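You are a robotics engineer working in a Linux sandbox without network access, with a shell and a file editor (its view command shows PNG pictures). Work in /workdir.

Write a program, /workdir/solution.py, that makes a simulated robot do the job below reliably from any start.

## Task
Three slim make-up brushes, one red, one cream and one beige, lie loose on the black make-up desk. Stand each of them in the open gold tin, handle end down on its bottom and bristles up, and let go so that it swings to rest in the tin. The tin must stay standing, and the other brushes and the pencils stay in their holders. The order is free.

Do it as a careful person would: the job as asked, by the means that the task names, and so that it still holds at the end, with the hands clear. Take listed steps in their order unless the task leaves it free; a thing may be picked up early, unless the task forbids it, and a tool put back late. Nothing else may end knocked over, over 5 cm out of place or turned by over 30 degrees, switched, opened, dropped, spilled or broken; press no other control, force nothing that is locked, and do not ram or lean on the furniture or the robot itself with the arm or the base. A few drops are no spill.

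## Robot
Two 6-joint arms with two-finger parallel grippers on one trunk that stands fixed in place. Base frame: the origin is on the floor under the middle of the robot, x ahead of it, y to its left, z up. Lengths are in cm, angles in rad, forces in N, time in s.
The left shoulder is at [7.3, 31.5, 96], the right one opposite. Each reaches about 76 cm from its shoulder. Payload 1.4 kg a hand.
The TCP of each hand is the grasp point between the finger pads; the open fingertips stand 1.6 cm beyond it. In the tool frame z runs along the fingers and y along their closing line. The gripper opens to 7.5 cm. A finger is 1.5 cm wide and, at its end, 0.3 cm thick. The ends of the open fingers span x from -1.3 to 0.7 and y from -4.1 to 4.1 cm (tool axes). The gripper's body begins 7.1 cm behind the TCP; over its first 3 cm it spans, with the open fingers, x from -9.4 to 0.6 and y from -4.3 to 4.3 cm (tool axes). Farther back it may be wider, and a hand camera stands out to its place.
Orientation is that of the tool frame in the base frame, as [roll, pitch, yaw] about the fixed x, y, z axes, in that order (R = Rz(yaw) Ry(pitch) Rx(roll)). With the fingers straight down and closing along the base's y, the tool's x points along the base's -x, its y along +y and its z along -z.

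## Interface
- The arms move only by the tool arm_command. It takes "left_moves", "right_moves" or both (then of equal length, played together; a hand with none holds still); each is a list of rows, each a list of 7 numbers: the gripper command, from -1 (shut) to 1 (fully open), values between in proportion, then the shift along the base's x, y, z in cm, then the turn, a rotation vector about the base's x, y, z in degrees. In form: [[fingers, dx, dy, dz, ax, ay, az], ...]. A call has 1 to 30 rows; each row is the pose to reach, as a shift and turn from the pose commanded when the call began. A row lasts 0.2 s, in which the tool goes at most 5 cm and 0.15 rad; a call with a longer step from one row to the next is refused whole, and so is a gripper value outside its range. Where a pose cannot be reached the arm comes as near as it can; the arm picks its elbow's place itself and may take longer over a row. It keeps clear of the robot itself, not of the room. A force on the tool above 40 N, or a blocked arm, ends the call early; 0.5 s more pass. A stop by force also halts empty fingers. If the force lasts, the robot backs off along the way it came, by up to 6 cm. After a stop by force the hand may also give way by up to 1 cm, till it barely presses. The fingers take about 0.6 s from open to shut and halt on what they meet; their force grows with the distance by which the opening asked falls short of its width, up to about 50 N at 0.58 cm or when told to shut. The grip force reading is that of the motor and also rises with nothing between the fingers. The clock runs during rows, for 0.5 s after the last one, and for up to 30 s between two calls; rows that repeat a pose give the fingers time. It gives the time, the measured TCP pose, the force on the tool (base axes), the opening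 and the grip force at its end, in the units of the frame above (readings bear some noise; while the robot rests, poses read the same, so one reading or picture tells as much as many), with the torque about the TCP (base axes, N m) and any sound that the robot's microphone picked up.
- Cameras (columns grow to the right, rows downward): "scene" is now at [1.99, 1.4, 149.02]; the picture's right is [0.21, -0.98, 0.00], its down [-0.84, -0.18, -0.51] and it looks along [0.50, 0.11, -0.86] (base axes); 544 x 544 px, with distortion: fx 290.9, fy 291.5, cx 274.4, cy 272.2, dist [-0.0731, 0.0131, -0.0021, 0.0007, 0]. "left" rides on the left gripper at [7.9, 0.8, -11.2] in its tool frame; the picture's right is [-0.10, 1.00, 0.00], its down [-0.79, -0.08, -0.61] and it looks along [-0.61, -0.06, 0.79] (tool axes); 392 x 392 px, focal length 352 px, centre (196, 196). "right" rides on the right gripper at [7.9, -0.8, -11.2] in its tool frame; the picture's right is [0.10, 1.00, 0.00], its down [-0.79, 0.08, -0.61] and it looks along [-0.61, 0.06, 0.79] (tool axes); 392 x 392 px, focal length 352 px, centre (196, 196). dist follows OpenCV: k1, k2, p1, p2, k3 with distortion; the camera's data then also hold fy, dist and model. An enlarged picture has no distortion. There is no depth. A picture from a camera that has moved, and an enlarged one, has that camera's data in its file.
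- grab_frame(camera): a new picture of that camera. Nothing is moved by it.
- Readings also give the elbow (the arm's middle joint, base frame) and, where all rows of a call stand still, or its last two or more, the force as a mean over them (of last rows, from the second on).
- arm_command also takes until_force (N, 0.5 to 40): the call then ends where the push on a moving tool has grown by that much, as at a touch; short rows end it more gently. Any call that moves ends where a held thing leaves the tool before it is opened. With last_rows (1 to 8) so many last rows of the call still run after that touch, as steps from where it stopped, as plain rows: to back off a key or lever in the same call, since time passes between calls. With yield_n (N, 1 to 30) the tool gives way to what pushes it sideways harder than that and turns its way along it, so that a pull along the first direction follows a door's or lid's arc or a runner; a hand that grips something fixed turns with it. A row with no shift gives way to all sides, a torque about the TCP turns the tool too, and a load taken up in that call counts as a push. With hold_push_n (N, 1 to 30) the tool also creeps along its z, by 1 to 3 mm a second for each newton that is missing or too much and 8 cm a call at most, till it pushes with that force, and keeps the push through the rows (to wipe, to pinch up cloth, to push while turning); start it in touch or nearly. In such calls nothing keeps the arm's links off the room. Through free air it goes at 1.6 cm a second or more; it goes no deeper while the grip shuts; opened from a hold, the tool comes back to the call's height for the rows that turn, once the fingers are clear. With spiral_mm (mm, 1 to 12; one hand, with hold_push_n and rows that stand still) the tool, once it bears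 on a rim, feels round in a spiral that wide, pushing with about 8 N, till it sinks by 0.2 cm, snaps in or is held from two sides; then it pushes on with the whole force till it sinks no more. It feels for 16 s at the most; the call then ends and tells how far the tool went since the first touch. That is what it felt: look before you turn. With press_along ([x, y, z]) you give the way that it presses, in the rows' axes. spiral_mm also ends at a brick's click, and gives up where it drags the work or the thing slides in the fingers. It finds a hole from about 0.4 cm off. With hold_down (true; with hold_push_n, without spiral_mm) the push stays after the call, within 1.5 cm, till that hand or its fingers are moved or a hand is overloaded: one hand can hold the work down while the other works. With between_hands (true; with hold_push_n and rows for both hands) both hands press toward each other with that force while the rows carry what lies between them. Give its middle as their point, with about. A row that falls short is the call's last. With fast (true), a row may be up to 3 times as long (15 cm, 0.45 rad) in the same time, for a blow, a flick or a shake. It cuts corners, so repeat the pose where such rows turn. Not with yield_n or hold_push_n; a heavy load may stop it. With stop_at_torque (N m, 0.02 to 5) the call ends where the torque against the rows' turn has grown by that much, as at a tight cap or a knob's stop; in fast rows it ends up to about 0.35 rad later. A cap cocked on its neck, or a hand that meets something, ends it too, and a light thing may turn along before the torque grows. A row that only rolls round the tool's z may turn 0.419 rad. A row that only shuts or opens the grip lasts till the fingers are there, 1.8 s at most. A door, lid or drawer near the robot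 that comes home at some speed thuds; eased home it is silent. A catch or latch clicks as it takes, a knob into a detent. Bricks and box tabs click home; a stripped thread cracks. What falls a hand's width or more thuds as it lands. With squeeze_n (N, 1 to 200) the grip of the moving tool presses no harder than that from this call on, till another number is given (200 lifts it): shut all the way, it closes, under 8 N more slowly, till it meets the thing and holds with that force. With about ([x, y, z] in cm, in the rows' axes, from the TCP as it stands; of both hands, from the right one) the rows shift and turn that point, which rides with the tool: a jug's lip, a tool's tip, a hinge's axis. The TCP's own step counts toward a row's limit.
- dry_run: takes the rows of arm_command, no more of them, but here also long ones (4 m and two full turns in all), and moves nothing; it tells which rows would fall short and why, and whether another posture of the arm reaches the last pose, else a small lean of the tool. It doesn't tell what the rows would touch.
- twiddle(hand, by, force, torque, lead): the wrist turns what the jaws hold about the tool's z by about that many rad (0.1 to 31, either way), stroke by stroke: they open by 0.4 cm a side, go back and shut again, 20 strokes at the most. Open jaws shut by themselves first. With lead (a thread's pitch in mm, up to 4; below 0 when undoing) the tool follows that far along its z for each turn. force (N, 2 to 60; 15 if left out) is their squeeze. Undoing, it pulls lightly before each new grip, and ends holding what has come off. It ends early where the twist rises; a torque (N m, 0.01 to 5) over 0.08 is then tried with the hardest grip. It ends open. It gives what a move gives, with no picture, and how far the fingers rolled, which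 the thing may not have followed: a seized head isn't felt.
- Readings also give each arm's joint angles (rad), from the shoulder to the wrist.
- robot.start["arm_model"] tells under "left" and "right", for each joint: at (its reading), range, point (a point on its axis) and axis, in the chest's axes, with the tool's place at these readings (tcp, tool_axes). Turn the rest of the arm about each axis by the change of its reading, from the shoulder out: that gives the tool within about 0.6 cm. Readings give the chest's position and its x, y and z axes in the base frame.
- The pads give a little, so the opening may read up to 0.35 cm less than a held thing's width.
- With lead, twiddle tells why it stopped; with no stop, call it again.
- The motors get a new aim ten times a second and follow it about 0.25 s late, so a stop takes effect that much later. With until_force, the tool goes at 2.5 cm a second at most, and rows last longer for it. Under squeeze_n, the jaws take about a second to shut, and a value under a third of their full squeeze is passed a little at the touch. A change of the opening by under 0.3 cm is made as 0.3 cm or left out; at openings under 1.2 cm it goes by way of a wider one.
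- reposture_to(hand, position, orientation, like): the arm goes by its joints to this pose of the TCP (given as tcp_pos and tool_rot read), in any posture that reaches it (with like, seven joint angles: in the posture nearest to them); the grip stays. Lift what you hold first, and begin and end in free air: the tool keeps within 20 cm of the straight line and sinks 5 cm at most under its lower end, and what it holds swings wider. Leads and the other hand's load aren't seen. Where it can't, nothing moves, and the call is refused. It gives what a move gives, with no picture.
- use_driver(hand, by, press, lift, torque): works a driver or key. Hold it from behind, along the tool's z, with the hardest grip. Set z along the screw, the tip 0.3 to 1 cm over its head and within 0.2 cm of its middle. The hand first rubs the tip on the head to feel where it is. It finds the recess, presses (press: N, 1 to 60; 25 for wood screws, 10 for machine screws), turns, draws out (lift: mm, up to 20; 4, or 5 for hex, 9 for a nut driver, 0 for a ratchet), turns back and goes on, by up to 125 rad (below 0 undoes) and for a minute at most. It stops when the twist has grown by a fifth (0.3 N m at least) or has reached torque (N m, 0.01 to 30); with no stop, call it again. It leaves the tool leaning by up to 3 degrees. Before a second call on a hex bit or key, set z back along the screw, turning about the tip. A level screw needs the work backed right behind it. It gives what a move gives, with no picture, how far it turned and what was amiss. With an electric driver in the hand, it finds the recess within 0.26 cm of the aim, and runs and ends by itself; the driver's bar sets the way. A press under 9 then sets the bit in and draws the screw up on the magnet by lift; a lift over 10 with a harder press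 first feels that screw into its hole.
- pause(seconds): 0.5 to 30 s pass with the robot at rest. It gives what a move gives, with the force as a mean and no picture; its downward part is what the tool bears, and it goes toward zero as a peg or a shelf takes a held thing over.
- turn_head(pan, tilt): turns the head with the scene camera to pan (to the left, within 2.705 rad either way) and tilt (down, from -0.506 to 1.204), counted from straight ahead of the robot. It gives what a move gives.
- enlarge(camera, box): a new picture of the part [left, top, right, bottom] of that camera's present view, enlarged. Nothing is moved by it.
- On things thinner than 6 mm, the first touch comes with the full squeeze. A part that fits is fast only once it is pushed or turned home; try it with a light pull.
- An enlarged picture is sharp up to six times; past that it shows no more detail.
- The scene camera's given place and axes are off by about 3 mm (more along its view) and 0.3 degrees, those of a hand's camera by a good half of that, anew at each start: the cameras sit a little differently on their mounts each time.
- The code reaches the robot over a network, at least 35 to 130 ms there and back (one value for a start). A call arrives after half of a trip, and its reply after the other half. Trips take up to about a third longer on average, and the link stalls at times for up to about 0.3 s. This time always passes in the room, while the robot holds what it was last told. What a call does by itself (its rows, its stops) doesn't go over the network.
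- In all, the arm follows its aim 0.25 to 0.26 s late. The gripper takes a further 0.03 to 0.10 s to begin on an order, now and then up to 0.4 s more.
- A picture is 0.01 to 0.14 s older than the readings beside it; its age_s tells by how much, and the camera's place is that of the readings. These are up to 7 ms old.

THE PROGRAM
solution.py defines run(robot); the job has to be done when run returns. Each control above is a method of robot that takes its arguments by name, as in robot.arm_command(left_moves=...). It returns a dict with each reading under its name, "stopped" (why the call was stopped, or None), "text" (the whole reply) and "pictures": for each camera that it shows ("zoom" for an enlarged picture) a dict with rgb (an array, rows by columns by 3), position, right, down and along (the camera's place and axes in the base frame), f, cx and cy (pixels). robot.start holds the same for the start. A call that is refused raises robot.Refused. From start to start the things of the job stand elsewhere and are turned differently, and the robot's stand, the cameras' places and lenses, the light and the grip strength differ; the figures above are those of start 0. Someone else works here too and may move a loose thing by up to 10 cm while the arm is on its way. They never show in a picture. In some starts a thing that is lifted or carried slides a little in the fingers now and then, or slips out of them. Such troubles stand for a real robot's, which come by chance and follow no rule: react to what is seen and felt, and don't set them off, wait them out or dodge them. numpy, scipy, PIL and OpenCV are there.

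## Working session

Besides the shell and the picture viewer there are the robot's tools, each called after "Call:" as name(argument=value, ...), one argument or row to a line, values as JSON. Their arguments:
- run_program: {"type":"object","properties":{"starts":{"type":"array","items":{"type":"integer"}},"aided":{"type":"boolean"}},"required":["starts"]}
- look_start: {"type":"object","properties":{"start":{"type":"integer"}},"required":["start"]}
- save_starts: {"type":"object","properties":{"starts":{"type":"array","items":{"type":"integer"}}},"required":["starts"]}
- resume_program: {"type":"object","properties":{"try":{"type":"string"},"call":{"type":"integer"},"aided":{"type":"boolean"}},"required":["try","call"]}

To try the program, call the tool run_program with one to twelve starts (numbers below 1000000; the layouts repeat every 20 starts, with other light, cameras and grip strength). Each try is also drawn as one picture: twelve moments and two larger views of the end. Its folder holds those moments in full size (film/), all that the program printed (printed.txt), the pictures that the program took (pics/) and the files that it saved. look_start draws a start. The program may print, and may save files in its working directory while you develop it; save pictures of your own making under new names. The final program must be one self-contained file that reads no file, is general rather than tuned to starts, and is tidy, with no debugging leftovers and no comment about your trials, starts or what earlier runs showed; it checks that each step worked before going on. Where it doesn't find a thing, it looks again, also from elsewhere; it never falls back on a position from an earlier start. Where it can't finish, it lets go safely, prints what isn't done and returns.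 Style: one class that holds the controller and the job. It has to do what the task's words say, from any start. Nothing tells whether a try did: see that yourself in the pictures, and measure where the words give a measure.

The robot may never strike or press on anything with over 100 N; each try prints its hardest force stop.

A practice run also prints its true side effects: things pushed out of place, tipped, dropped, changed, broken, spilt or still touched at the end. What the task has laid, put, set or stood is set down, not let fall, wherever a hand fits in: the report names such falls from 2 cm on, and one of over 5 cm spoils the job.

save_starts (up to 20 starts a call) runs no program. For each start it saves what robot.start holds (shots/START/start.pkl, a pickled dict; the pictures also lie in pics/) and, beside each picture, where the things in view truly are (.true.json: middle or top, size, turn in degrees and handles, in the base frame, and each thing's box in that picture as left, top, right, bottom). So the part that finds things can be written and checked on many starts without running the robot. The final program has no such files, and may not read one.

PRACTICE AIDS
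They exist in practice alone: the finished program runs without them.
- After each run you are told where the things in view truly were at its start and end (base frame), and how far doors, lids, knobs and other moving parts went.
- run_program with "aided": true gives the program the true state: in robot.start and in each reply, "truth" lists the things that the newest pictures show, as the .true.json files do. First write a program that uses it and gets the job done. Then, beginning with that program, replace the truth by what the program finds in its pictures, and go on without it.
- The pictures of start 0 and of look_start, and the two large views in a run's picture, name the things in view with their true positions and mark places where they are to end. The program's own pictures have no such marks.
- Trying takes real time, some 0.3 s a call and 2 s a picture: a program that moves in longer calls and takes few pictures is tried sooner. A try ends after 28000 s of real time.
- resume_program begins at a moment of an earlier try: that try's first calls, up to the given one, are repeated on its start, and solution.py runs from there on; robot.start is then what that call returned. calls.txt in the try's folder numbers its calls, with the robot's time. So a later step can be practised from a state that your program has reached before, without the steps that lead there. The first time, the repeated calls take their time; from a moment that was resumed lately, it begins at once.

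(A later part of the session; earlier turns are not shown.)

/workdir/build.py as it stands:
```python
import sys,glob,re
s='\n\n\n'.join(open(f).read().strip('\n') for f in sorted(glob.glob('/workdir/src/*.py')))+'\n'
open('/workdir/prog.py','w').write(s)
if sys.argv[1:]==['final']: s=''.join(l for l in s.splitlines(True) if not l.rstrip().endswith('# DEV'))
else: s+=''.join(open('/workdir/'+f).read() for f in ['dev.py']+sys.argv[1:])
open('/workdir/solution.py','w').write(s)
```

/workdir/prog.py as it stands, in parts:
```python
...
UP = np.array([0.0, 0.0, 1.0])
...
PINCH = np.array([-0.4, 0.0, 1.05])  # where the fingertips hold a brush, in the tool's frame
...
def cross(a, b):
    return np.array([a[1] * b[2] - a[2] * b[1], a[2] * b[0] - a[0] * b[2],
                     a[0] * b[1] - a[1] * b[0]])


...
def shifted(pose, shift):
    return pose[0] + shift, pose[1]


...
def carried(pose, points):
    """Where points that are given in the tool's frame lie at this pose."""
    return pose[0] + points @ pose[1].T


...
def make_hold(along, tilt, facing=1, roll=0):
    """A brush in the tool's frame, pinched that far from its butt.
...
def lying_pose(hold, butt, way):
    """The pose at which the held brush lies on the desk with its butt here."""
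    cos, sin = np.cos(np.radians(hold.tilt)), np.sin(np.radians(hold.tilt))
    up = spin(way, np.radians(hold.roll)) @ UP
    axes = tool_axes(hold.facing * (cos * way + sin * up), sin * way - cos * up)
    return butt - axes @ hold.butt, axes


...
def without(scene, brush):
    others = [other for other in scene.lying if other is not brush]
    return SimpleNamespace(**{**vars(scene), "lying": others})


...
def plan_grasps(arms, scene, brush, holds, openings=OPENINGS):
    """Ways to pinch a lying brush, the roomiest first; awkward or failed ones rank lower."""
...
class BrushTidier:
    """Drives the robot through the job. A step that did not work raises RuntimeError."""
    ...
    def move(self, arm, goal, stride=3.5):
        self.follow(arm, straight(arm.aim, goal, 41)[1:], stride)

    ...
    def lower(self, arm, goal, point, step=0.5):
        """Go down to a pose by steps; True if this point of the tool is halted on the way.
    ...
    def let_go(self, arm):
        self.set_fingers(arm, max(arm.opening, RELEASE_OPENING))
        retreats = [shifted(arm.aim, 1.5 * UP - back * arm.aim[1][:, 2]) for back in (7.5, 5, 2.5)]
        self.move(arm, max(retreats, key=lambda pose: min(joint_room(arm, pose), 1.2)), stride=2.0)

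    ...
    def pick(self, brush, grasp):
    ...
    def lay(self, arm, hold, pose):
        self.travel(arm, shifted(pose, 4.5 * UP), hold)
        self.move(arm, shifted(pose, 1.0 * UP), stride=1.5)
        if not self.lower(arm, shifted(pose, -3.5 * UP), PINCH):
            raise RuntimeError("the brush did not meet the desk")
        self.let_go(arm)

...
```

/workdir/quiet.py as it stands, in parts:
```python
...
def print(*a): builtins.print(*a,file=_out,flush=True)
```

Call:
run_program(
  starts=[101,102,103,104,105,106],
  aided=true,
)

```text
start 101: the program crashed; ended at 27 s after 23 calls; force stops 0; side effects: far brush is still touched; picture: runs/023_start101/film.png
truly, at the start (base frame, cm): blending brush middle [51.1, 24.2, 74.5], turned 0.0 degrees; gold tin top [65.2, 12.0, 74.4], turned 162.0 degrees; brow brush middle [52.0, 4.0, 74.5], turned 0.0 degrees; eyeshadow brush middle [44.6, 13.4, 74.5], turned 0.0 degrees; foundation cap middle [44.9, -14.1, 83.0], turned 8.0 degrees; foundation bottle middle [44.9, -14.1, 78.3], turned 8.0 degrees; perfume cap middle [41.2, -19.2, 78.6], turned 20.0 degrees; perfume bottle middle [41.2, -19.2, 75.9], turned 20.0 degrees; face mist pump middle [45.4, -25.6, 87.3], slid to -0.0 (shut 0.0, open 0.5); face mist bottle middle [45.4, -25.6, 79.9], turned -8.0 degrees; body balm jar lid middle [56.3, 45.4, 80.5], turned 0.0 degrees; kabuki brush middle [51.2, -21.7, 77.5], turned 0.0 degrees; body balm jar middle [56.3, 45.4, 77.6], turned 0.0 degrees; lash glue box middle [56.8, -15.5, 75.0], turned 5.0 degrees; lipstick cap middle [53.8, -26.1, 79.4], turned 0.0 degrees; powder brush middle [66.0, -0.7, 82.7], turned 2.0 degrees
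truly, at the end (base frame, cm): blending brush middle [51.1, 24.2, 74.5], turned 0.0 degrees; gold tin top [65.2, 12.0, 74.4], turned 162.0 degrees; brow brush middle [52.0, 4.0, 74.5], turned 0.0 degrees; eyeshadow brush middle [45.0, 5.6, 78.2], turned 1.0 degrees; foundation bottle middle [44.9, -14.1, 78.3], turned 8.0 degrees; foundation cap middle [44.9, -14.1, 83.0], turned 8.0 degrees; powder tin middle [65.2, 12.0, 78.1], turned 162.0 degrees; powder brush middle [66.0, -0.7, 82.7], turned 2.0 degrees; cheek brush middle [69.4, -1.0, 81.2], turned 0.0 degrees; face mist pump middle [45.4, -25.6, 87.3], slid to -0.0 (shut 0.0, open 0.5); brow pen middle [66.5, -6.1, 81.8], turned -4.0 degrees; lash glue box middle [56.8, -15.5, 75.0], turned 5.0 degrees; perfume cap middle [41.2, -19.2, 78.6], turned 20.0 degrees; perfume bottle middle [41.2, -19.2, 75.9], turned 20.0 degrees; brow pen cap middle [64.8, -8.0, 88.3], turned -4.0 degrees; brush pot middle [70.4, -3.4, 77.5], turned 2.0 degrees
truly, parts that move: face mist pump slides from 0 (shut) to 5 (open) mm: -0 at the start, -0 to -0 on the way, -0 at the end; powder compact lid turns from 0 (shut) to 125 (open) degrees: -0 at the start, -0 to -0 on the way, -0 at the end; eyeshadow palette lid turns from 0 (shut) to 125 (open) degrees: -0 at the start, -0 to -0 on the way, -0 at the end
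Traceback (most recent call last):
  File "solution.py", line 1220, in run
    try: BrushTidier(_Spy(robot)).tidy()
         ~~~~~~~~~~~~~~~~~~~~~~~~~~~~~^^
  File "solution.py", line 1238, in _tidy
    self.lay(arm,g.hold,lying_pose(g.hold,o.butt+err+gap*cross(UP,o.way)+off*o.way,o.way))
    ~~~~~~~~^^^^^^^^^^^^^^^^^^^^^^^^^^^^^^^^^^^^^^^^^^^^^^^^^^^^^^^^^^^^^^^^^^^^^^^^^^^^^^
  File "solution.py", line 1199, in g
    try: r=f(*a,**k)
           ~^^^^^^^^
  File "solution.py", line 1019, in lay
    self.move(arm, shifted(pose, 1.0 * UP), stride=1.5)
    ~~~~~~~~~^^^^^^^^^^^^^^^^^^^^^^^^^^^^^^^^^^^^^^^^^^
  File "solution.py", line 1216, in _move
    _mv(self,arm,*a,**k)
    ~~~^^^^^^^^^^^^^^^^^
  File "solution.py", line 839, in move
    self.follow(arm, straight(arm.aim, goal, 41)[1:], stride)
    ~~~~~~~~~~~^^^^^^^^^^^^^^^^^^^^^^^^^^^^^^^^^^^^^^^^^^^^^^
  File "solution.py", line 834, in follow
    raise RuntimeError(stopped or "the hand fell short of its goal")
RuntimeError: the hand fell short of its goal

start 102: the program crashed; ended at 14 s after 12 calls; force stops 0; side effects: none; picture: runs/023_start102/film.png
truly, at the start (base frame, cm): blending brush middle [46.1, 19.2, 74.5], turned 0.0 degrees; gold tin top [55.9, 27.7, 74.4], turned 149.0 degrees; brow brush middle [47.0, -1.0, 74.5], turned 0.0 degrees; eyeshadow brush middle [39.6, 8.4, 74.5], turned 0.0 degrees; foundation cap middle [39.9, -19.1, 83.0], turned 8.0 degrees; foundation bottle middle [39.9, -19.1, 78.3], turned 8.0 degrees; perfume cap middle [36.2, -24.2, 78.6], turned 20.0 degrees; perfume bottle middle [36.2, -24.2, 75.9], turned 20.0 degrees; face mist pump middle [40.4, -30.6, 87.3], slid to -0.0 (shut 0.0, open 0.5); powder brush middle [61.0, -5.7, 82.7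], turned 2.0 degrees; kabuki brush middle [46.2, -26.7, 77.5], turned 0.0 degrees; face mist bottle middle [40.4, -30.6, 79.9], turned -8.0 degrees; lash glue box middle [51.8, -20.5, 75.0], turned 5.0 degrees; lipstick cap middle [48.8, -31.1, 79.4], turned 0.0 degrees; mascara wand middle [52.2, -31.0, 81.9], turned 0.0 degrees; body balm jar lid middle [51.3, 40.4, 80.5], turned 0.0 degrees
truly, at the end (base frame, cm): blending brush middle [46.1, 19.2, 74.5], turned 0.0 degrees; gold tin top [55.9, 27.7, 74.4], turned 149.0 degrees; brow brush middle [47.0, -1.0, 74.5], turned 0.0 degrees; eyeshadow brush middle [40.6, 14.3, 74.5], turned 0.0 degrees; face mist pump middle [40.4, -30.6, 87.3], slid to -0.0 (shut 0.0, open 0.5); powder tin middle [55.9, 27.7, 78.1], turned 149.0 degrees; foundation cap middle [39.9, -19.1, 83.0], turned 8.0 degrees; perfume cap middle [36.2, -24.2, 78.6], turned 20.0 degrees; powder brush middle [61.0, -5.7, 82.7], turned 2.0 degrees; face mist bottle middle [40.4, -30.6, 79.9], turned -8.0 degrees; perfume bottle middle [36.2, -24.2, 75.9], turned 20.0 degrees; foundation bottle middle [39.9, -19.1, 78.3], turned 8.0 degrees; brow pen middle [61.5, -11.1, 81.8], turned -4.0 degrees; powder compact lid middle [39.1, -39.2, 75.4], turned to -0.0 degrees (shut 0.0, open 125.0); brush pot middle [65.4, -8.4, 77.5], turned 2.0 degrees; kabuki brush middle [46.2, -26.7, 77.5], turned 0.0 degrees
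truly, parts that move: face mist pump slides from 0 (shut) to 5 (open) mm: -0 at the start, -0 to -0 on the way, -0 at the end; string light button slides from 0 (shut) to 3 (open) mm: -0 at the start, -0 to -0 on the way, -0 at the end; powder compact lid turns from 0 (shut) to 125 (open) degrees: -0 at the start, -0 to -0 on the way, -0 at the end
Traceback (most recent call last):
  File "solution.py", line 1220, in run
    try: BrushTidier(_Spy(robot)).tidy()
         ~~~~~~~~~~~~~~~~~~~~~~~~~~~~~^^
  File "solution.py", line 1235, in _tidy
    self.pick(b,g)
    ~~~~~~~~~^^^^^
  File "solution.py", line 1199, in g
    try: r=f(*a,**k)
           ~^^^^^^^^
  File "solution.py", line 1001, in pick
    brush = self.refind(arm, brush, 1.0)
  File "solution.py", line 1199, in g
    try: r=f(*a,**k)
           ~^^^^^^^^
  File "solution.py", line 981, in refind
    raise RuntimeError("the brush does not lie where it was seen")
RuntimeError: the brush does not lie where it was seen

start 103: the program crashed; ended at 14 s after 12 calls; force stops 0; side effects: none; picture: runs/023_start103/film.png
truly, at the start (base frame, cm): blending brush middle [46.1, 19.2, 74.5], turned 0.0 degrees; gold tin top [54.6, 14.4, 74.4], turned 2.0 degrees; brow brush middle [47.0, -1.0, 74.5], turned 0.0 degrees; eyeshadow brush middle [39.6, 8.4, 74.5], turned 0.0 degrees; foundation cap middle [39.9, -19.1, 83.0], turned 8.0 degrees; foundation bottle middle [39.9, -19.1, 78.3], turned 8.0 degrees; perfume cap middle [36.2, -24.2, 78.6], turned 20.0 degrees; body balm jar lid middle [51.3, 40.4, 80.5], turned 0.0 degrees; powder tin middle [54.6, 14.4, 78.1], turned 2.0 degrees; perfume bottle middle [36.2, -24.2, 75.9], turned 20.0 degrees; face mist pump middle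 [40.4, -30.6, 87.3], slid to -0.0 (shut 0.0, open 0.5); body balm jar middle [51.3, 40.4, 77.6], turned 0.0 degrees; powder brush middle [61.0, -5.7, 82.7], turned 2.0 degrees; kabuki brush middle [46.2, -26.7, 77.5], turned 0.0 degrees; face mist bottle middle [40.4, -30.6, 79.9], turned -8.0 degrees; lash glue box middle [51.8, -20.5, 75.0], turned 5.0 degrees
truly, at the end (base frame, cm): blending brush middle [46.1, 19.2, 74.5], turned 0.0 degrees; brow brush middle [47.0, -1.0, 74.5], turned 0.0 degrees; eyeshadow brush middle [37.5, 1.2, 74.5], turned 0.0 degrees; powder tin middle [54.6, 14.4, 78.1], turned 2.0 degrees; face mist pump middle [40.4, -30.6, 87.3], slid to -0.0 (shut 0.0, open 0.5); foundation cap middle [39.9, -19.1, 83.0], turned 8.0 degrees; perfume cap middle [36.2, -24.2, 78.6], turned 20.0 degrees; powder brush middle [61.0, -5.7, 82.7], turned 2.0 degrees; face mist bottle middle [40.4, -30.6, 79.9], turned -8.0 degrees; perfume bottle middle [36.2, -24.2, 75.9], turned 20.0 degrees; foundation bottle middle [39.9, -19.1, 78.3], turned 8.0 degrees; brow pen middle [61.5, -11.1, 81.8], turned -4.0 degrees; powder compact lid middle [39.1, -39.2, 75.4], turned to -0.0 degrees (shut 0.0, open 125.0); brush pot middle [65.4, -8.4, 77.5], turned 2.0 degrees; kabuki brush middle [46.2, -26.7, 77.5], turned 0.0 degrees; brow pen cap middle [59.8, -13.0, 88.3], turned -4.0 degrees
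truly, parts that move: face mist pump slides from 0 (shut) to 5 (open) mm: -0 at the start, -0 to -0 on the way, -0 at the end; string light button slides from 0 (shut) to 3 (open) mm: -0 at the start, -0 to -0 on the way, -0 at the end; eyeshadow palette lid turns from 0 (shut) to 125 (open) degrees: -0 at the start, -0 to -0 on the way, -0 at the end; powder compact lid turns from 0 (shut) to 125 (open) degrees: -0 at the start, -0 to -0 on the way, -0 at the end
Traceback (most recent call last):
  File "solution.py", line 1220, in run
    try: BrushTidier(_Spy(robot)).tidy()
         ~~~~~~~~~~~~~~~~~~~~~~~~~~~~~^^
  File "solution.py", line 1235, in _tidy
    self.pick(b,g)
    ~~~~~~~~~^^^^^
  File "solution.py", line 1199, in g
    try: r=f(*a,**k)
           ~^^^^^^^^
  File "solution.py", line 1001, in pick
    brush = self.refind(arm, brush, 1.0)
  File "solution.py", line 1199, in g
    try: r=f(*a,**k)
           ~^^^^^^^^
  File "solution.py", line 981, in refind
    raise RuntimeError("the brush does not lie where it was seen")
RuntimeError: the brush does not lie where it was seen

start 104: the program crashed; ended at 27 s after 24 calls; force stops 0; side effects: far brush is still touched; picture: runs/023_start104/film.png
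truly, at the start (base frame, cm): blending brush middle [46.1, 24.2, 74.5], turned 0.0 degrees; gold tin top [56.9, 21.5, 74.4], turned 94.0 degrees; brow brush middle [47.0, 4.0, 74.5], turned 0.0 degrees; eyeshadow brush middle [39.6, 13.4, 74.5], turned 0.0 degrees; foundation cap middle [39.9, -14.1, 83.0], turned 8.0 degrees; body balm jar lid middle [51.3, 45.4, 80.5], turned 0.0 degrees; foundation bottle middle [39.9, -14.1, 78.3], turned 8.0 degrees; perfume cap middle [36.2, -19.2, 78.6], turned 20.0 degrees; perfume bottle middle [36.2, -19.2, 75.9], turned 20.0 degrees; body balm jar middle [51.3, 45.4, 77.6], turned 0.0 degrees; face mist pump middle [40.4, -25.6, 87.3], slid to -0.0 (shut 0.0, open 0.5); powder tin middle [56.9, 21.5, 78.1], turned 94.0 degrees; face mist bottle middle [40.4, -25.6, 79.9], turned -8.0 degrees; contour brush middle [50.6, 58.5, 82.2], turned 2.0 degrees; kabuki brush middle [46.2, -21.7, 77.5], turned 0.0 degrees; brush holder middle [45.9, 60.6, 78.2], turned 8.0 degrees
truly, at the end (base frame, cm): blending brush middle [46.1, 24.2, 74.5], turned 0.0 degrees; brow brush middle [47.0, 4.0, 74.5], turned 0.0 degrees; eyeshadow brush middle [43.9, 4.7, 78.0], turned 1.0 degrees; powder brush middle [61.0, -0.7, 82.7], turned 2.0 degrees; foundation bottle middle [39.9, -14.1, 78.3], turned 8.0 degrees; foundation cap middle [39.9, -14.1, 83.0], turned 8.0 degrees; face mist pump middle [40.4, -25.6, 87.3], slid to -0.0 (shut 0.0, open 0.5); cheek brush middle [64.4, -1.0, 81.2], turned 0.0 degrees; powder tin middle [56.9, 21.5, 78.1], turned 94.0 degrees; lash glue box middle [51.8, -15.5, 75.0], turned 5.0 degrees; brush pot middle [65.4, -3.4, 77.5], turned 2.0 degrees; buffing brush middle [65.3, -5.6, 80.3], turned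 0.0 degrees; perfume cap middle [36.2, -19.2, 78.6], turned 20.0 degrees; perfume bottle middle [36.2, -19.2, 75.9], turned 20.0 degrees; face mist bottle middle [40.4, -25.6, 79.9], turned -8.0 degrees; kabuki brush middle [46.2, -21.7, 77.5], turned 0.0 degrees
truly, parts that move: face mist pump slides from 0 (shut) to 5 (open) mm: -0 at the start, -0 to -0 on the way, -0 at the end; string light button slides from 0 (shut) to 3 (open) mm: -0 at the start, -0 to -0 on the way, -0 at the end; powder compact lid turns from 0 (shut) to 125 (open) degrees: -0 at the start, -0 to -0 on the way, -0 at the end
Traceback (most recent call last):
  File "solution.py", line 1220, in run
    try: BrushTidier(_Spy(robot)).tidy()
         ~~~~~~~~~~~~~~~~~~~~~~~~~~~~~^^
  File "solution.py", line 1238, in _tidy
    self.lay(arm,g.hold,lying_pose(g.hold,o.butt+err+gap*cross(UP,o.way)+off*o.way,o.way))
    ~~~~~~~~^^^^^^^^^^^^^^^^^^^^^^^^^^^^^^^^^^^^^^^^^^^^^^^^^^^^^^^^^^^^^^^^^^^^^^^^^^^^^^
  File "solution.py", line 1199, in g
    try: r=f(*a,**k)
           ~^^^^^^^^
  File "solution.py", line 1019, in lay
    self.move(arm, shifted(pose, 1.0 * UP), stride=1.5)
    ~~~~~~~~~^^^^^^^^^^^^^^^^^^^^^^^^^^^^^^^^^^^^^^^^^^
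  File "solution.py", line 1216, in _move
    _mv(self,arm,*a,**k)
    ~~~^^^^^^^^^^^^^^^^^
  File "solution.py", line 839, in move
    self.follow(arm, straight(arm.aim, goal, 41)[1:], stride)
    ~~~~~~~~~~~^^^^^^^^^^^^^^^^^^^^^^^^^^^^^^^^^^^^^^^^^^^^^^
  File "solution.py", line 834, in follow
    raise RuntimeError(stopped or "the hand fell short of its goal")
RuntimeError: the hand fell short of its goal

start 105: the program ran to its end; ended at 306 s after 274 calls; force stops 0; side effects: none; picture: runs/023_start105/film.png
truly, at the start (base frame, cm): blending brush middle [46.1, 24.2, 74.5], turned 0.0 degrees; brow brush middle [47.0, 4.0, 74.5], turned 0.0 degrees; eyeshadow brush middle [39.6, 13.4, 74.5], turned 0.0 degrees; foundation cap middle [39.9, -14.1, 83.0], turned 8.0 degrees; body balm jar lid middle [51.3, 45.4, 80.5], turned 0.0 degrees; foundation bottle middle [39.9, -14.1, 78.3], turned 8.0 degrees; perfume cap middle [36.2, -19.2, 78.6], turned 20.0 degrees; body balm jar middle [51.3, 45.4, 77.6], turned 0.0 degrees; perfume bottle middle [36.2, -19.2, 75.9], turned 20.0 degrees; powder tin middle [53.6, 18.6, 78.1], turned 33.0 degrees; contour brush middle [50.6, 58.5, 82.2], turned 2.0 degrees; face mist bottle middle [40.4, -25.6, 79.9], turned -8.0 degrees; kabuki brush middle [46.2, -21.7, 77.5], turned 0.0 degrees; blush brush middle [44.3, 63.2, 82.7], turned -1.0 degrees; brush holder middle [45.9, 60.6, 78.2], turned 8.0 degrees; lash glue box middle [51.8, -15.5, 75.0], turned 5.0 degrees
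truly, at the end (base frame, cm): blending brush middle [56.8, 18.1, 82.4], turned 79.0 degrees; brow brush middle [55.4, 16.6, 81.9], turned 51.0 degrees; eyeshadow brush middle [56.1, 17.3, 81.9], turned 79.0 degrees; face mist pump middle [40.4, -25.6, 87.3], slid to -0.0 (shut 0.0, open 0.5); perfume cap middle [36.2, -19.2, 78.6], turned 20.0 degrees; face mist bottle middle [40.4, -25.6, 79.9], turned -8.0 degrees; foundation cap middle [39.9, -14.1, 83.0], turned 8.0 degrees; blush brush middle [44.3, 63.2, 82.7], turned -1.0 degrees; perfume bottle middle [36.2, -19.2, 75.9], turned 20.0 degrees; powder compact lid middle [39.1, -34.2, 75.4], turned to -0.0 degrees (shut 0.0, open 125.0); powder compact middle [39.1, -34.2, 74.5], turned 10.0 degrees; foundation bottle middle [39.9, -14.1, 78.3], turned 8.0 degrees; contour brush middle [50.6, 58.5, 82.2], turned 2.0 degrees; kabuki brush middle [46.2, -21.7, 77.5], turned 0.0 degrees; lipstick cap middle [48.8, -26.1, 79.4], turned 0.0 degrees; mascara wand middle [52.2, -26.0, 81.9], turned 0.0 degrees
truly, parts that move: face mist pump slides from 0 (shut) to 5 (open) mm: -0 at the start, -0 to -0 on the way, -0 at the end; powder compact lid turns from 0 (shut) to 125 (open) degrees: -0 at the start, -0 to -0 on the way, -0 at the end; bulb mirror button slides from 0 (shut) to 3 (open) mm: -0 at the start, -0 to -0 on the way, -0 at the end; far tower top drawer slides from 0 (shut) to 270 (open) mm: 0 at the start, 0 to 0 on the way, 0 at the end
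laid 1.9 2.5 [('ble', [46.1, 24.2, 74.5], None), ('bro', [47.8, 3.9, 74.5], None), ('eye', [45.2, 6.5, 74.5], None)]
All three brushes stand in the tin.

start 106: the program crashed; ended at 14 s after 12 calls; force stops 0; side effects: none; picture: runs/023_start106/film.png
truly, at the start (base frame, cm): blending brush middle [46.1, 24.2, 74.5], turned 0.0 degrees; gold tin top [53.4, 13.8, 74.4], turned -46.0 degrees; brow brush middle [47.0, 4.0, 74.5], turned 0.0 degrees; eyeshadow brush middle [39.6, 13.4, 74.5], turned 0.0 degrees; foundation cap middle [39.9, -14.1, 83.0], turned 8.0 degrees; foundation bottle middle [39.9, -14.1, 78.3], turned 8.0 degrees; perfume cap middle [36.2, -19.2, 78.6], turned 20.0 degrees; face mist pump middle [40.4, -25.6, 87.3], slid to -0.0 (shut 0.0, open 0.5); perfume bottle middle [36.2, -19.2, 75.9], turned 20.0 degrees; face mist bottle middle [40.4, -25.6, 79.9], turned -8.0 degrees; powder tin middle [53.4, 13.8, 78.1], turned -46.0 degrees; kabuki brush middle [46.2, -21.7, 77.5], turned 0.0 degrees; powder brush middle [61.0, -0.7, 82.7], turned 2.0 degrees; body balm jar lid middle [51.3, 45.4, 80.5], turned 0.0 degrees; lash glue box middle [51.8, -15.5, 75.0], turned 5.0 degrees; lipstick cap middle [48.8, -26.1, 79.4], turned 0.0 degrees
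truly, at the end (base frame, cm): blending brush middle [46.1, 24.2, 74.5], turned 0.0 degrees; brow brush middle [47.0, 4.0, 74.5], turned 0.0 degrees; eyeshadow brush middle [40.8, 19.2, 74.5], turned 0.0 degrees; powder tin middle [53.4, 13.8, 78.1], turned -46.0 degrees; face mist pump middle [40.4, -25.6, 87.3], slid to -0.0 (shut 0.0, open 0.5); powder brush middle [61.0, -0.7, 82.7], turned 2.0 degrees; perfume cap middle [36.2, -19.2, 78.6], turned 20.0 degrees; face mist bottle middle [40.4, -25.6, 79.9], turned -8.0 degrees; foundation cap middle [39.9, -14.1, 83.0], turned 8.0 degrees; cheek brush middle [64.4, -1.0, 81.2], turned 0.0 degrees; foundation bottle middle [39.9, -14.1, 78.3], turned 8.0 degrees; perfume bottle middle [36.2, -19.2, 75.9], turned 20.0 degrees; brow pen middle [61.5, -6.1, 81.8], turned -4.0 degrees; powder compact lid middle [39.1, -34.2, 75.4], turned to -0.0 degrees (shut 0.0, open 125.0); powder compact middle [39.1, -34.2, 74.5], turned 10.0 degrees; brush pot middle [65.4, -3.4, 77.5], turned 2.0 degrees
truly, parts that move: face mist pump slides from 0 (shut) to 5 (open) mm: -0 at the start, -0 to -0 on the way, -0 at the end; string light button slides from 0 (shut) to 3 (open) mm: -0 at the start, -0 to -0 on the way, -0 at the end; powder compact lid turns from 0 (shut) to 125 (open) degrees: -0 at the start, -0 to -0 on the way, -0 at the end
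Traceback (most recent call last):
  File "solution.py", line 1220, in run
    try: BrushTidier(_Spy(robot)).tidy()
         ~~~~~~~~~~~~~~~~~~~~~~~~~~~~~^^
  File "solution.py", line 1235, in _tidy
    self.pick(b,g)
    ~~~~~~~~~^^^^^
  File "solution.py", line 1199, in g
    try: r=f(*a,**k)
           ~^^^^^^^^
  File "solution.py", line 1001, in pick
    brush = self.refind(arm, brush, 1.0)
  File "solution.py", line 1199, in g
    try: r=f(*a,**k)
           ~^^^^^^^^
  File "solution.py", line 981, in refind
    raise RuntimeError("the brush does not lie where it was seen")
RuntimeError: the brush does not lie where it was seen
```

```bash
cd /workdir && cp final_v1.py solution.py; grep -h ANCHOR runs/023_*/out.txt | cut -c1-170
```

```text
ANCHOR [(array([ 0.02,  0.17, -0.04]), array([0.38, 0.  , 0.21])), (array([ 0.29, -0.08,  0.01]), array([-0.32, -0.23, -0.09]))]
ANCHOR [(array([-0.08,  0.15, -0.02]), array([ 0.78, -0.  , -0.02])), (array([ 0.26, -0.09,  0.01]), array([ 0.09, -0.17,  0.09]))]
ANCHOR [(array([-0.15, -0.01,  0.05]), array([0.49, 0.23, 0.43])), (array([ 0.06,  0.05, -0.04]), array([-0.09, -0.17, -0.09]))]
ANCHOR [(array([-0.08, -0.04, -0.16]), array([0.21, 0.4 , 0.21])), (array([ 0.09, -0.04, -0.08]), array([-0.38, -0.11, -0.09]))]
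ANCHOR [(array([-0.04,  0.09,  0.14]), array([0.38, 0.12, 0.21])), (array([ 0.25, -0.1 , -0.01]), array([-0.38, -0.23,  0.15]))]
ANCHOR [(array([-0.15,  0.02,  0.06]), array([ 0.49, -0.11,  0.03])), (array([ 0.1 , -0.05,  0.03]), array([-0.78, -0.23, -0.02]))]
```

```bash
cd /workdir && cat > xf.py <<'E'


# development: first lay one brush beside another
_ad=BrushTidier.advance; _st=[]
def _advance(self):
    if _st:
        if len(_st)==1: builtins.print('laid',_st,[(n[:3],t.get('centre')) for n,t in _T.items() if 'brush' in n],'found',len(self.scene.lying)); _st.append(0)
        return _ad(self)
    arm=self.arms[0]
    k=int(self.robot.start['pictures']['scene']['rgb'].astype(int).sum())
    gap=(1.05,1.3,1.7)[k%3]; off=(0,-2.5,2.5)[k//3%3]
    B=sorted(self.scene.lying,key=lambda b:-b.butt[1]); o,b=B[:2]
    g=plan_grasps([arm],without(self.scene,b),b,[make_hold(8.5,10)])[0]
    self.pick(b,g)
    err=carried(self.pickup[1],g.hold.butt)-b.butt; side=cross(UP,o.way)
    self.scene=without(self.scene,o)
    P=lying_pose(g.hold,o.butt+err+2.8*side+off*o.way,self.pickup[1][1]@g.hold.way)
    self.lay(arm,g.hold,P); _st.append((gap,off))
    arm.opening=5.0; self.move(arm,shifted(P,3*UP-1.2*side)); self.move(arm,shifted(P,0.6*UP-1.2*side),1.0)
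    arm.opening=7.5; self.move(arm,shifted(P,0.6*UP-2*side),1.0)
    self.lower(arm,shifted(arm.aim,-4*UP),PINCH); self.move(arm,shifted(arm.aim,1.2*UP))
    self.move(arm,shifted(arm.aim,-(1.25+2.8-gap)*side),0.15); self.let_go(arm)
BrushTidier.advance=_advance
E
sed -i 's/    arm.opening=5.0; .*/    arm.opening=7.5; self.move(arm,shifted(P,3*UP-2*side))/' xf.py; python build.py xf.py
```

```text
(no output)
```

Call:
run_program(
  starts=[107,108,109,110,111],
  aided=true,
)

```text
start 107: the program ran to its end; ended at 264 s after 230 calls; force stops 0; side effects: none; picture: runs/024_start107/film.png
truly, at the start (base frame, cm): blending brush middle [46.1, 24.2, 74.5], turned 0.0 degrees; gold tin top [57.9, 19.4, 74.4], turned -96.0 degrees; brow brush middle [47.0, 4.0, 74.5], turned 0.0 degrees; eyeshadow brush middle [39.6, 13.4, 74.5], turned 0.0 degrees; body balm jar lid middle [51.3, 45.4, 80.5], turned 0.0 degrees; foundation cap middle [39.9, -14.1, 83.0], turned 8.0 degrees; body balm jar middle [51.3, 45.4, 77.6], turned 0.0 degrees; contour brush middle [50.6, 58.5, 82.2], turned 2.0 degrees; foundation bottle middle [39.9, -14.1, 78.3], turned 8.0 degrees; perfume cap middle [36.2, -19.2, 78.6], turned 20.0 degrees; face mist pump middle [40.4, -25.6, 87.3], slid to -0.0 (shut 0.0, open 0.5); perfume bottle middle [36.2, -19.2, 75.9], turned 20.0 degrees; brush holder middle [45.9, 60.6, 78.2], turned 8.0 degrees; powder tin middle [57.9, 19.4, 78.1], turned -96.0 degrees; fan brush middle [50.1, 64.2, 83.4], turned -2.0 degrees; braided hair piece middle [59.4, 56.9, 81.3], turned 0.0 degrees
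truly, at the end (base frame, cm): blending brush middle [60.5, 18.0, 82.6], turned 33.0 degrees; gold tin top [58.6, 19.3, 74.4], turned -96.0 degrees; brow brush middle [60.4, 19.0, 81.7], turned 70.0 degrees; eyeshadow brush middle [60.6, 19.9, 82.0], turned 57.0 degrees; face mist pump middle [40.4, -25.6, 87.3], slid to -0.0 (shut 0.0, open 0.5); string light button middle [1.1, 47.2, 109.2], slid to -0.0 (shut 0.0, open 0.3); perfume cap middle [36.2, -19.2, 78.6], turned 20.0 degrees; face mist bottle middle [40.4, -25.6, 79.9], turned -8.0 degrees; foundation cap middle [39.9, -14.1, 83.0], turned 8.0 degrees; blush brush middle [44.3, 63.2, 82.7], turned -1.0 degrees; perfume bottle middle [36.2, -19.2, 75.9], turned 20.0 degrees; powder compact lid middle [39.1, -34.2, 75.4], turned to -0.0 degrees (shut 0.0, open 125.0); powder compact middle [39.1, -34.2, 74.5], turned 10.0 degrees; foundation bottle middle [39.9, -14.1, 78.3], turned 8.0 degrees; contour brush middle [50.6, 58.5, 82.2], turned 2.0 degrees; kabuki brush middle [46.2, -21.7, 77.5], turned 0.0 degrees
truly, parts that move: face mist pump slides from 0 (shut) to 5 (open) mm: -0 at the start, -0 to -0 on the way, -0 at the end; string light button slides from 0 (shut) to 3 (open) mm: -0 at the start, -0 to -0 on the way, -0 at the end; powder compact lid turns from 0 (shut) to 125 (open) degrees: -0 at the start, -0 to -0 on the way, -0 at the end; far tower top drawer slides from 0 (shut) to 270 (open) mm: 0 at the start, 0 to 0 on the way, 0 at the end; bulb mirror button slides from 0 (shut) to 3 (open) mm: -0 at the start, -0 to -0 on the way, -0 at the end
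laid [(1.3, -2.5)] [('ble', [46.6, 24.2, 74.5]), ('bro', [47.0, 4.0, 74.5]), ('eye', [44.8, 22.2, 74.5])] found 3
All three brushes stand in the tin.

start 108: the program ran to its end; ended at 364 s after 332 calls; force stops 0; side effects: none; picture: runs/024_start108/film.png
truly, at the start (base frame, cm): blending brush middle [46.1, 24.2, 74.5], turned 0.0 degrees; gold tin top [56.0, 13.3, 74.4], turned 165.0 degrees; brow brush middle [47.0, 4.0, 74.5], turned 0.0 degrees; eyeshadow brush middle [39.6, 13.4, 74.5], turned 0.0 degrees; foundation cap middle [39.9, -14.1, 83.0], turned 8.0 degrees; foundation bottle middle [39.9, -14.1, 78.3], turned 8.0 degrees; perfume cap middle [36.2, -19.2, 78.6], turned 20.0 degrees; perfume bottle middle [36.2, -19.2, 75.9], turned 20.0 degrees; face mist pump middle [40.4, -25.6, 87.3], slid to -0.0 (shut 0.0, open 0.5); face mist bottle middle [40.4, -25.6, 79.9], turned -8.0 degrees; kabuki brush middle [46.2, -21.7, 77.5], turned 0.0 degrees; powder brush middle [61.0, -0.7, 82.7], turned 2.0 degrees; lash glue box middle [51.8, -15.5, 75.0], turned 5.0 degrees; lipstick cap middle [48.8, -26.1, 79.4], turned 0.0 degrees; powder tin middle [56.0, 13.3, 78.1], turned 165.0 degrees; body balm jar lid middle [51.3, 45.4, 80.5], turned 0.0 degrees
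truly, at the end (base frame, cm): blending brush middle [58.9, 11.9, 82.5], turned -127.0 degrees; brow brush middle [58.8, 12.9, 81.7], turned 53.0 degrees; eyeshadow brush middle [59.0, 13.8, 82.1], turned 117.0 degrees; face mist pump middle [40.4, -25.6, 87.3], slid to -0.0 (shut 0.0, open 0.5); string light button middle [1.1, 47.2, 109.2], slid to -0.0 (shut 0.0, open 0.3); perfume cap middle [36.2, -19.2, 78.6], turned 20.0 degrees; face mist bottle middle [40.4, -25.6, 79.9], turned -8.0 degrees; foundation cap middle [39.9, -14.1, 83.0], turned 8.0 degrees; blush brush middle [44.3, 63.2, 82.7], turned -1.0 degrees; perfume bottle middle [36.2, -19.2, 75.9], turned 20.0 degrees; powder compact lid middle [39.1, -34.2, 75.4], turned to -0.0 degrees (shut 0.0, open 125.0); powder compact middle [39.1, -34.2, 74.5], turned 10.0 degrees; foundation bottle middle [39.9, -14.1, 78.3], turned 8.0 degrees; contour brush middle [50.6, 58.5, 82.2], turned 2.0 degrees; kabuki brush middle [46.2, -21.7, 77.5], turned 0.0 degrees; lipstick cap middle [48.8, -26.1, 79.4], turned 0.0 degrees
truly, parts that move: face mist pump slides from 0 (shut) to 5 (open) mm: -0 at the start, -0 to -0 on the way, -0 at the end; string light button slides from 0 (shut) to 3 (open) mm: -0 at the start, -0 to -0 on the way, -0 at the end; powder compact lid turns from 0 (shut) to 125 (open) degrees: -0 at the start, -0 to -0 on the way, -0 at the end; far tower top drawer slides from 0 (shut) to 270 (open) mm: 0 at the start, 0 to 0 on the way, 0 at the end; bulb mirror button slides from 0 (shut) to 3 (open) mm: -0 at the start, -0 to -0 on the way, -0 at the end
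laid [(1.7, -2.5)] [('ble', [46.4, 24.2, 74.5]), ('bro', [47.0, 4.0, 74.5]), ('eye', [44.3, 22.3, 74.5])] found 3
Setback: the brush does not lie where it was seen.
Setback: stopped in row 12 (left hand): the held thing left the tool; the commanded pose is now the measured one.
Setback: the brush does not lie where it was seen.
All three brushes stand in the tin.

start 109: the program ran to its end; ended at 270 s after 246 calls; force stops 0; side effects: none; picture: runs/024_start109/film.png
truly, at the start (base frame, cm): blending brush middle [51.1, 24.2, 74.5], turned 0.0 degrees; gold tin top [65.1, 15.0, 74.4], turned -120.0 degrees; brow brush middle [52.0, 4.0, 74.5], turned 0.0 degrees; eyeshadow brush middle [44.6, 13.4, 74.5], turned 0.0 degrees; foundation cap middle [44.9, -14.1, 83.0], turned 8.0 degrees; perfume cap middle [41.2, -19.2, 78.6], turned 20.0 degrees; foundation bottle middle [44.9, -14.1, 78.3], turned 8.0 degrees; perfume bottle middle [41.2, -19.2, 75.9], turned 20.0 degrees; face mist bottle middle [45.4, -25.6, 79.9], turned -8.0 degrees; body balm jar lid middle [56.3, 45.4, 80.5], turned 0.0 degrees; kabuki brush middle [51.2, -21.7, 77.5], turned 0.0 degrees; body balm jar middle [56.3, 45.4, 77.6], turned 0.0 degrees; powder tin middle [65.1, 15.0, 78.1], turned -120.0 degrees; lash glue box middle [56.8, -15.5, 75.0], turned 5.0 degrees; blotting paper pack middle [48.4, -30.4, 74.2], turned 28.0 degrees; powder compact lid middle [44.1, -34.2, 75.4], turned to -0.0 degrees (shut 0.0, open 125.0)
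truly, at the end (base frame, cm): blending brush middle [67.6, 15.4, 82.5], turned 54.0 degrees; gold tin top [65.4, 14.9, 74.4], turned -120.0 degrees; brow brush middle [67.2, 14.6, 81.6], turned 88.0 degrees; eyeshadow brush middle [67.0, 13.6, 82.1], turned -15.0 degrees; string light button middle [6.1, 47.2, 109.2], slid to -0.0 (shut 0.0, open 0.3); face mist pump middle [45.4, -25.6, 87.3], slid to -0.0 (shut 0.0, open 0.5); perfume cap middle [41.2, -19.2, 78.6], turned 20.0 degrees; face mist bottle middle [45.4, -25.6, 79.9], turned -8.0 degrees; foundation cap middle [44.9, -14.1, 83.0], turned 8.0 degrees; perfume bottle middle [41.2, -19.2, 75.9], turned 20.0 degrees; blush brush middle [49.3, 63.2, 82.7], turned -1.0 degrees; powder compact lid middle [44.1, -34.2, 75.4], turned to -0.0 degrees (shut 0.0, open 125.0); powder compact middle [44.1, -34.2, 74.5], turned 10.0 degrees; foundation bottle middle [44.9, -14.1, 78.3], turned 8.0 degrees; blotting paper pack middle [48.4, -30.4, 74.2], turned 28.0 degrees; kabuki brush middle [51.2, -21.7, 77.5], turned 0.0 degrees
truly, parts that move: powder compact lid turns from 0 (shut) to 125 (open) degrees: -0 at the start, -0 to -0 on the way, -0 at the end; string light button slides from 0 (shut) to 3 (open) mm: -0 at the start, -0 to -0 on the way, -0 at the end; far tower top drawer slides from 0 (shut) to 270 (open) mm: 0 at the start, 0 to 0 on the way, 0 at the end; bulb mirror button slides from 0 (shut) to 3 (open) mm: -0 at the start, -0 to -0 on the way, -0 at the end; face mist pump slides from 0 (shut) to 5 (open) mm: -0 at the start, -0 to -0 on the way, -0 at the end
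laid [(1.7, 2.5)] [('ble', [51.1, 24.2, 74.5]), ('bro', [52.0, 4.0, 74.5]), ('eye', [49.3, 26.9, 74.5])] found 3
Setback: the brush does not lie where it was seen.
All three brushes stand in the tin.

start 110: the program ran to its end; ended at 298 s after 272 calls; force stops 0; side effects: gold tin was pushed out of place; picture: runs/024_start110/film.png
truly, at the start (base frame, cm): blending brush middle [46.1, 24.2, 74.5], turned 0.0 degrees; gold tin top [56.3, 29.0, 74.4], turned -151.0 degrees; brow brush middle [47.0, 4.0, 74.5], turned 0.0 degrees; eyeshadow brush middle [39.6, 13.4, 74.5], turned 0.0 degrees; foundation cap middle [39.9, -14.1, 83.0], turned 8.0 degrees; foundation bottle middle [39.9, -14.1, 78.3], turned 8.0 degrees; perfume cap middle [36.2, -19.2, 78.6], turned 20.0 degrees; perfume bottle middle [36.2, -19.2, 75.9], turned 20.0 degrees; face mist bottle middle [40.4, -25.6, 79.9], turned -8.0 degrees; body balm jar lid middle [51.3, 45.4, 80.5], turned 0.0 degrees; kabuki brush middle [46.2, -21.7, 77.5], turned 0.0 degrees; string light button middle [1.1, 47.2, 109.2], slid to -0.0 (shut 0.0, open 0.3); lash glue box middle [51.8, -15.5, 75.0], turned 5.0 degrees; powder tin middle [56.3, 29.0, 78.1], turned -151.0 degrees; body balm jar middle [51.3, 45.4, 77.6], turned 0.0 degrees; contour brush middle [50.6, 58.5, 82.2], turned 2.0 degrees
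truly, at the end (base frame, cm): blending brush middle [60.6, 21.9, 82.4], turned 89.0 degrees; gold tin top [58.5, 22.6, 74.4], turned -97.0 degrees; brow brush middle [60.4, 22.9, 81.7], turned 120.0 degrees; eyeshadow brush middle [60.3, 23.9, 82.3], turned 93.0 degrees; face mist pump middle [40.4, -25.6, 87.3], slid to -0.0 (shut 0.0, open 0.5); perfume cap middle [36.2, -19.2, 78.6], turned 20.0 degrees; face mist bottle middle [40.4, -25.6, 79.9], turned -8.0 degrees; foundation cap middle [39.9, -14.1, 83.0], turned 8.0 degrees; blush brush middle [44.3, 63.2, 82.7], turned -1.0 degrees; perfume bottle middle [36.2, -19.2, 75.9], turned 20.0 degrees; powder compact lid middle [39.1, -34.2, 75.4], turned to -0.0 degrees (shut 0.0, open 125.0); powder compact middle [39.1, -34.2, 74.5], turned 10.0 degrees; foundation bottle middle [39.9, -14.1, 78.3], turned 8.0 degrees; contour brush middle [50.6, 58.5, 82.2], turned 2.0 degrees; kabuki brush middle [46.2, -21.7, 77.5], turned 0.0 degrees; lipstick cap middle [48.8, -26.1, 79.4], turned 0.0 degrees
truly, parts that move: string light button slides from 0 (shut) to 3 (open) mm: -0 at the start, -0 to -0 on the way, -0 at the end; eyeshadow palette lid turns from 0 (shut) to 125 (open) degrees: -0 at the start, -0 to -0 on the way, -0 at the end; powder compact lid turns from 0 (shut) to 125 (open) degrees: -0 at the start, -0 to -0 on the way, -0 at the end; far tower top drawer slides from 0 (shut) to 270 (open) mm: 0 at the start, 0 to 0 on the way, 0 at the end; bulb mirror button slides from 0 (shut) to 3 (open) mm: -0 at the start, -0 to -0 on the way, -0 at the end; face mist pump slides from 0 (shut) to 5 (open) mm: -0 at the start, -0 to -0 on the way, -0 at the end
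laid [(1.05, -2.5)] [('ble', [46.1, 24.2, 74.5]), ('bro', [47.0, 4.0, 74.5]), ('eye', [44.9, 21.8, 74.5])] found 3
Setback: the fingers did not close on a brush.
All three brushes stand in the tin.

start 111: the program ran to its end; ended at 312 s after 298 calls; force stops 0; side effects: none; picture: runs/024_start111/film.png
truly, at the start (base frame, cm): blending brush middle [46.1, 24.2, 74.5], turned 0.0 degrees; gold tin top [56.9, 33.9, 74.4], turned -172.0 degrees; brow brush middle [47.0, 4.0, 74.5], turned 0.0 degrees; eyeshadow brush middle [39.6, 13.4, 74.5], turned 0.0 degrees; foundation cap middle [39.9, -14.1, 83.0], turned 8.0 degrees; foundation bottle middle [39.9, -14.1, 78.3], turned 8.0 degrees; perfume cap middle [36.2, -19.2, 78.6], turned 20.0 degrees; perfume bottle middle [36.2, -19.2, 75.9], turned 20.0 degrees; face mist pump middle [40.4, -25.6, 87.3], slid to -0.0 (shut 0.0, open 0.5); face mist bottle middle [40.4, -25.6, 79.9], turned -8.0 degrees; kabuki brush middle [46.2, -21.7, 77.5], turned 0.0 degrees; powder brush middle [61.0, -0.7, 82.7], turned 2.0 degrees; lash glue box middle [51.8, -15.5, 75.0], turned 5.0 degrees; lipstick cap middle [48.8, -26.1, 79.4], turned 0.0 degrees; string light button middle [1.1, 47.2, 109.2], slid to -0.0 (shut 0.0, open 0.3); body balm jar lid middle [51.3, 45.4, 80.5], turned 0.0 degrees
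truly, at the end (base frame, cm): blending brush middle [46.6, 24.1, 74.5], turned 2.0 degrees; gold tin top [57.2, 33.9, 74.4], turned -172.0 degrees; brow brush middle [58.6, 35.1, 81.7], turned 37.0 degrees; eyeshadow brush middle [45.7, 21.9, 74.5], turned -179.0 degrees; face mist pump middle [40.4, -25.6, 87.3], slid to -0.0 (shut 0.0, open 0.5); string light button middle [1.1, 47.2, 109.2], slid to -0.0 (shut 0.0, open 0.3); perfume cap middle [36.2, -19.2, 78.6], turned 20.0 degrees; face mist bottle middle [40.4, -25.6, 79.9], turned -8.0 degrees; foundation cap middle [39.9, -14.1, 83.0], turned 8.0 degrees; blush brush middle [44.3, 63.2, 82.7], turned -1.0 degrees; perfume bottle middle [36.2, -19.2, 75.9], turned 20.0 degrees; powder compact lid middle [39.1, -34.2, 75.4], turned to -0.0 degrees (shut 0.0, open 125.0); powder compact middle [39.1, -34.2, 74.5], turned 10.0 degrees; foundation bottle middle [39.9, -14.1, 78.3], turned 8.0 degrees; contour brush middle [50.6, 58.5, 82.2], turned 2.0 degrees; kabuki brush middle [46.2, -21.7, 77.5], turned 0.0 degrees
truly, parts that move: face mist pump slides from 0 (shut) to 5 (open) mm: -0 at the start, -0 to -0 on the way, -0 at the end; string light button slides from 0 (shut) to 3 (open) mm: -0 at the start, -0 to -0 on the way, -0 at the end; powder compact lid turns from 0 (shut) to 125 (open) degrees: -0 at the start, -0 to -0 on the way, -0 at the end; far tower top drawer slides from 0 (shut) to 270 (open) mm: 0 at the start, 0 to 0 on the way, 0 at the end; bulb mirror button slides from 0 (shut) to 3 (open) mm: -0 at the start, -0 to -0 on the way, -0 at the end
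Setback: the brush is not under the hand.
laid [(1.05, -2.5)] [('ble', [46.1, 24.2, 74.5]), ('bro', [47.0, 4.0, 74.5]), ('eye', [44.2, 22.2, 74.5])] found 3
Setback: the brush does not lie where it was seen.
Setback: stopped in row 5 (left hand): the held thing left the tool; the commanded pose is now the measured one.
Setback: the fingers did not close on a brush.
Setback: no further brush is to be seen on the desk.
Setback: no further brush is to be seen on the desk.
Setback: no further brush is to be seen on the desk.
Not done: only 1 of 3 brushes are known to stand in the tin.
```

```bash
cd /workdir && cp final_v1.py solution.py; for f in runs/024_*/out.txt; do echo $f; grep "^> pick\|^!" $f | sed "s/.*'along'/along/" | cut -c1-120; done
```

```text
runs/024_start107/out.txt
along: 8.5, 'tilt': 10, 'facing': 1}, 'opening': 4.0, 'ease': 3.0}
along: 6, 'tilt': 0, 'facing': 1}, 'opening': 4.0, 'ease': 2.35}
along: 12.5, 'tilt': 22, 'facing': 1}, 'opening': 4.0, 'ease': 2.95}
along: 12.5, 'tilt': 22, 'facing': 1}, 'opening': 1.7, 'ease': 0.71}
along: 12.5, 'tilt': 22, 'facing': 1}, 'opening': 4.0, 'ease': 3.0}
runs/024_start108/out.txt
along: 8.5, 'tilt': 10, 'facing': 1}, 'opening': 4.0, 'ease': 3.0}
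along: 8, 'tilt': -10, 'facing': 1}, 'opening': 4.0, 'ease': 2.97}
along: 12.5, 'tilt': 22, 'facing': 1}, 'opening': 4.0, 'ease': 3.0}
along: 12.5, 'tilt': 22, 'facing': 1}, 'opening': 1.7, 'ease': 0.82}
! refind RuntimeError('the brush does not lie where it was seen')
! pick RuntimeError('the brush does not lie where it was seen')
along: 12.5, 'tilt': 22, 'facing': 1}, 'opening': 2.6, 'ease': 1.1}
! gauge RuntimeError('stopped in row 12 (left hand): the held thing left the tool; the commanded pose is now the measure
! stand RuntimeError('stopped in row 12 (left hand): the held thing left the tool; the commanded pose is now the measure
along: 12.5, 'tilt': 22, 'facing': 1}, 'opening': 2.6, 'ease': 1.83}
! refind RuntimeError('the brush does not lie where it was seen')
! pick RuntimeError('the brush does not lie where it was seen')
along: 12.5, 'tilt': 0, 'facing': 1}, 'opening': 2.6, 'ease': 2.73}
along: 12.5, 'tilt': 22, 'facing': 1}, 'opening': 4.0, 'ease': 3.0}
along: 6, 'tilt': -20, 'facing': 1}, 'opening': 2.6, 'ease': 2.01}
along: 12.5, 'tilt': 22, 'facing': 1}, 'opening': 4.0, 'ease': 3.0}
runs/024_start109/out.txt
along: 8.5, 'tilt': 10, 'facing': 1}, 'opening': 4.0, 'ease': 3.0}
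along: 6, 'tilt': -20, 'facing': -1}, 'opening': 4.0, 'ease': 2.22}
along: 12.5, 'tilt': 22, 'facing': 1}, 'opening': 4.0, 'ease': 2.61}
along: 12.5, 'tilt': 22, 'facing': 1}, 'opening': 1.7, 'ease': 0.68}
! refind RuntimeError('the brush does not lie where it was seen')
! pick RuntimeError('the brush does not lie where it was seen')
along: 11.5, 'tilt': 22, 'facing': 1}, 'opening': 2.6, 'ease': 1.08}
along: 12.5, 'tilt': 22, 'facing': 1}, 'opening': 4.0, 'ease': 3.0}
runs/024_start110/out.txt
along: 8.5, 'tilt': 10, 'facing': 1}, 'opening': 4.0, 'ease': 3.0}
along: 6, 'tilt': -20, 'facing': 1}, 'opening': 2.6, 'ease': 2.67}
along: 12.5, 'tilt': 22, 'facing': 1}, 'opening': 4.0, 'ease': 3.0}
along: 8, 'tilt': 0, 'facing': 1}, 'opening': 1.7, 'ease': 0.25}
! pick RuntimeError('the fingers did not close on a brush')
along: 12.5, 'tilt': 22, 'facing': 1}, 'opening': 2.6, 'ease': 2.64}
along: 12.5, 'tilt': 22, 'facing': 1}, 'opening': 4.0, 'ease': 3.0}
runs/024_start111/out.txt
along: 8.5, 'tilt': 10, 'facing': 1}, 'opening': 4.0, 'ease': 3.0}
! refind RuntimeError('the brush is not under the hand')
! pick RuntimeError('the brush is not under the hand')
along: 8.5, 'tilt': 10, 'facing': 1}, 'opening': 4.0, 'ease': 3.0}
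along: 6, 'tilt': -10, 'facing': 1}, 'opening': 4.0, 'ease': 2.68}
along: 12.5, 'tilt': 22, 'facing': 1}, 'opening': 4.0, 'ease': 2.43}
along: 12.5, 'tilt': 22, 'facing': 1}, 'opening': 1.7, 'ease': 0.8}
! refind RuntimeError('the brush does not lie where it was seen')
! pick RuntimeError('the brush does not lie where it was seen')
along: 12.5, 'tilt': 0, 'facing': 1}, 'opening': 2.6, 'ease': 1.9}
! pick RuntimeError('stopped in row 5 (left hand): the held thing left the tool; the commanded pose is now the measured 
along: 12.5, 'tilt': 22, 'facing': 1}, 'opening': 4.0, 'ease': 3.0}
! pick RuntimeError('the fingers did not close on a brush')
! survey RuntimeError('no further brush is to be seen on the desk')
! survey RuntimeError('no further brush is to be seen on the desk')
! survey RuntimeError('no further brush is to be seen on the desk')
```

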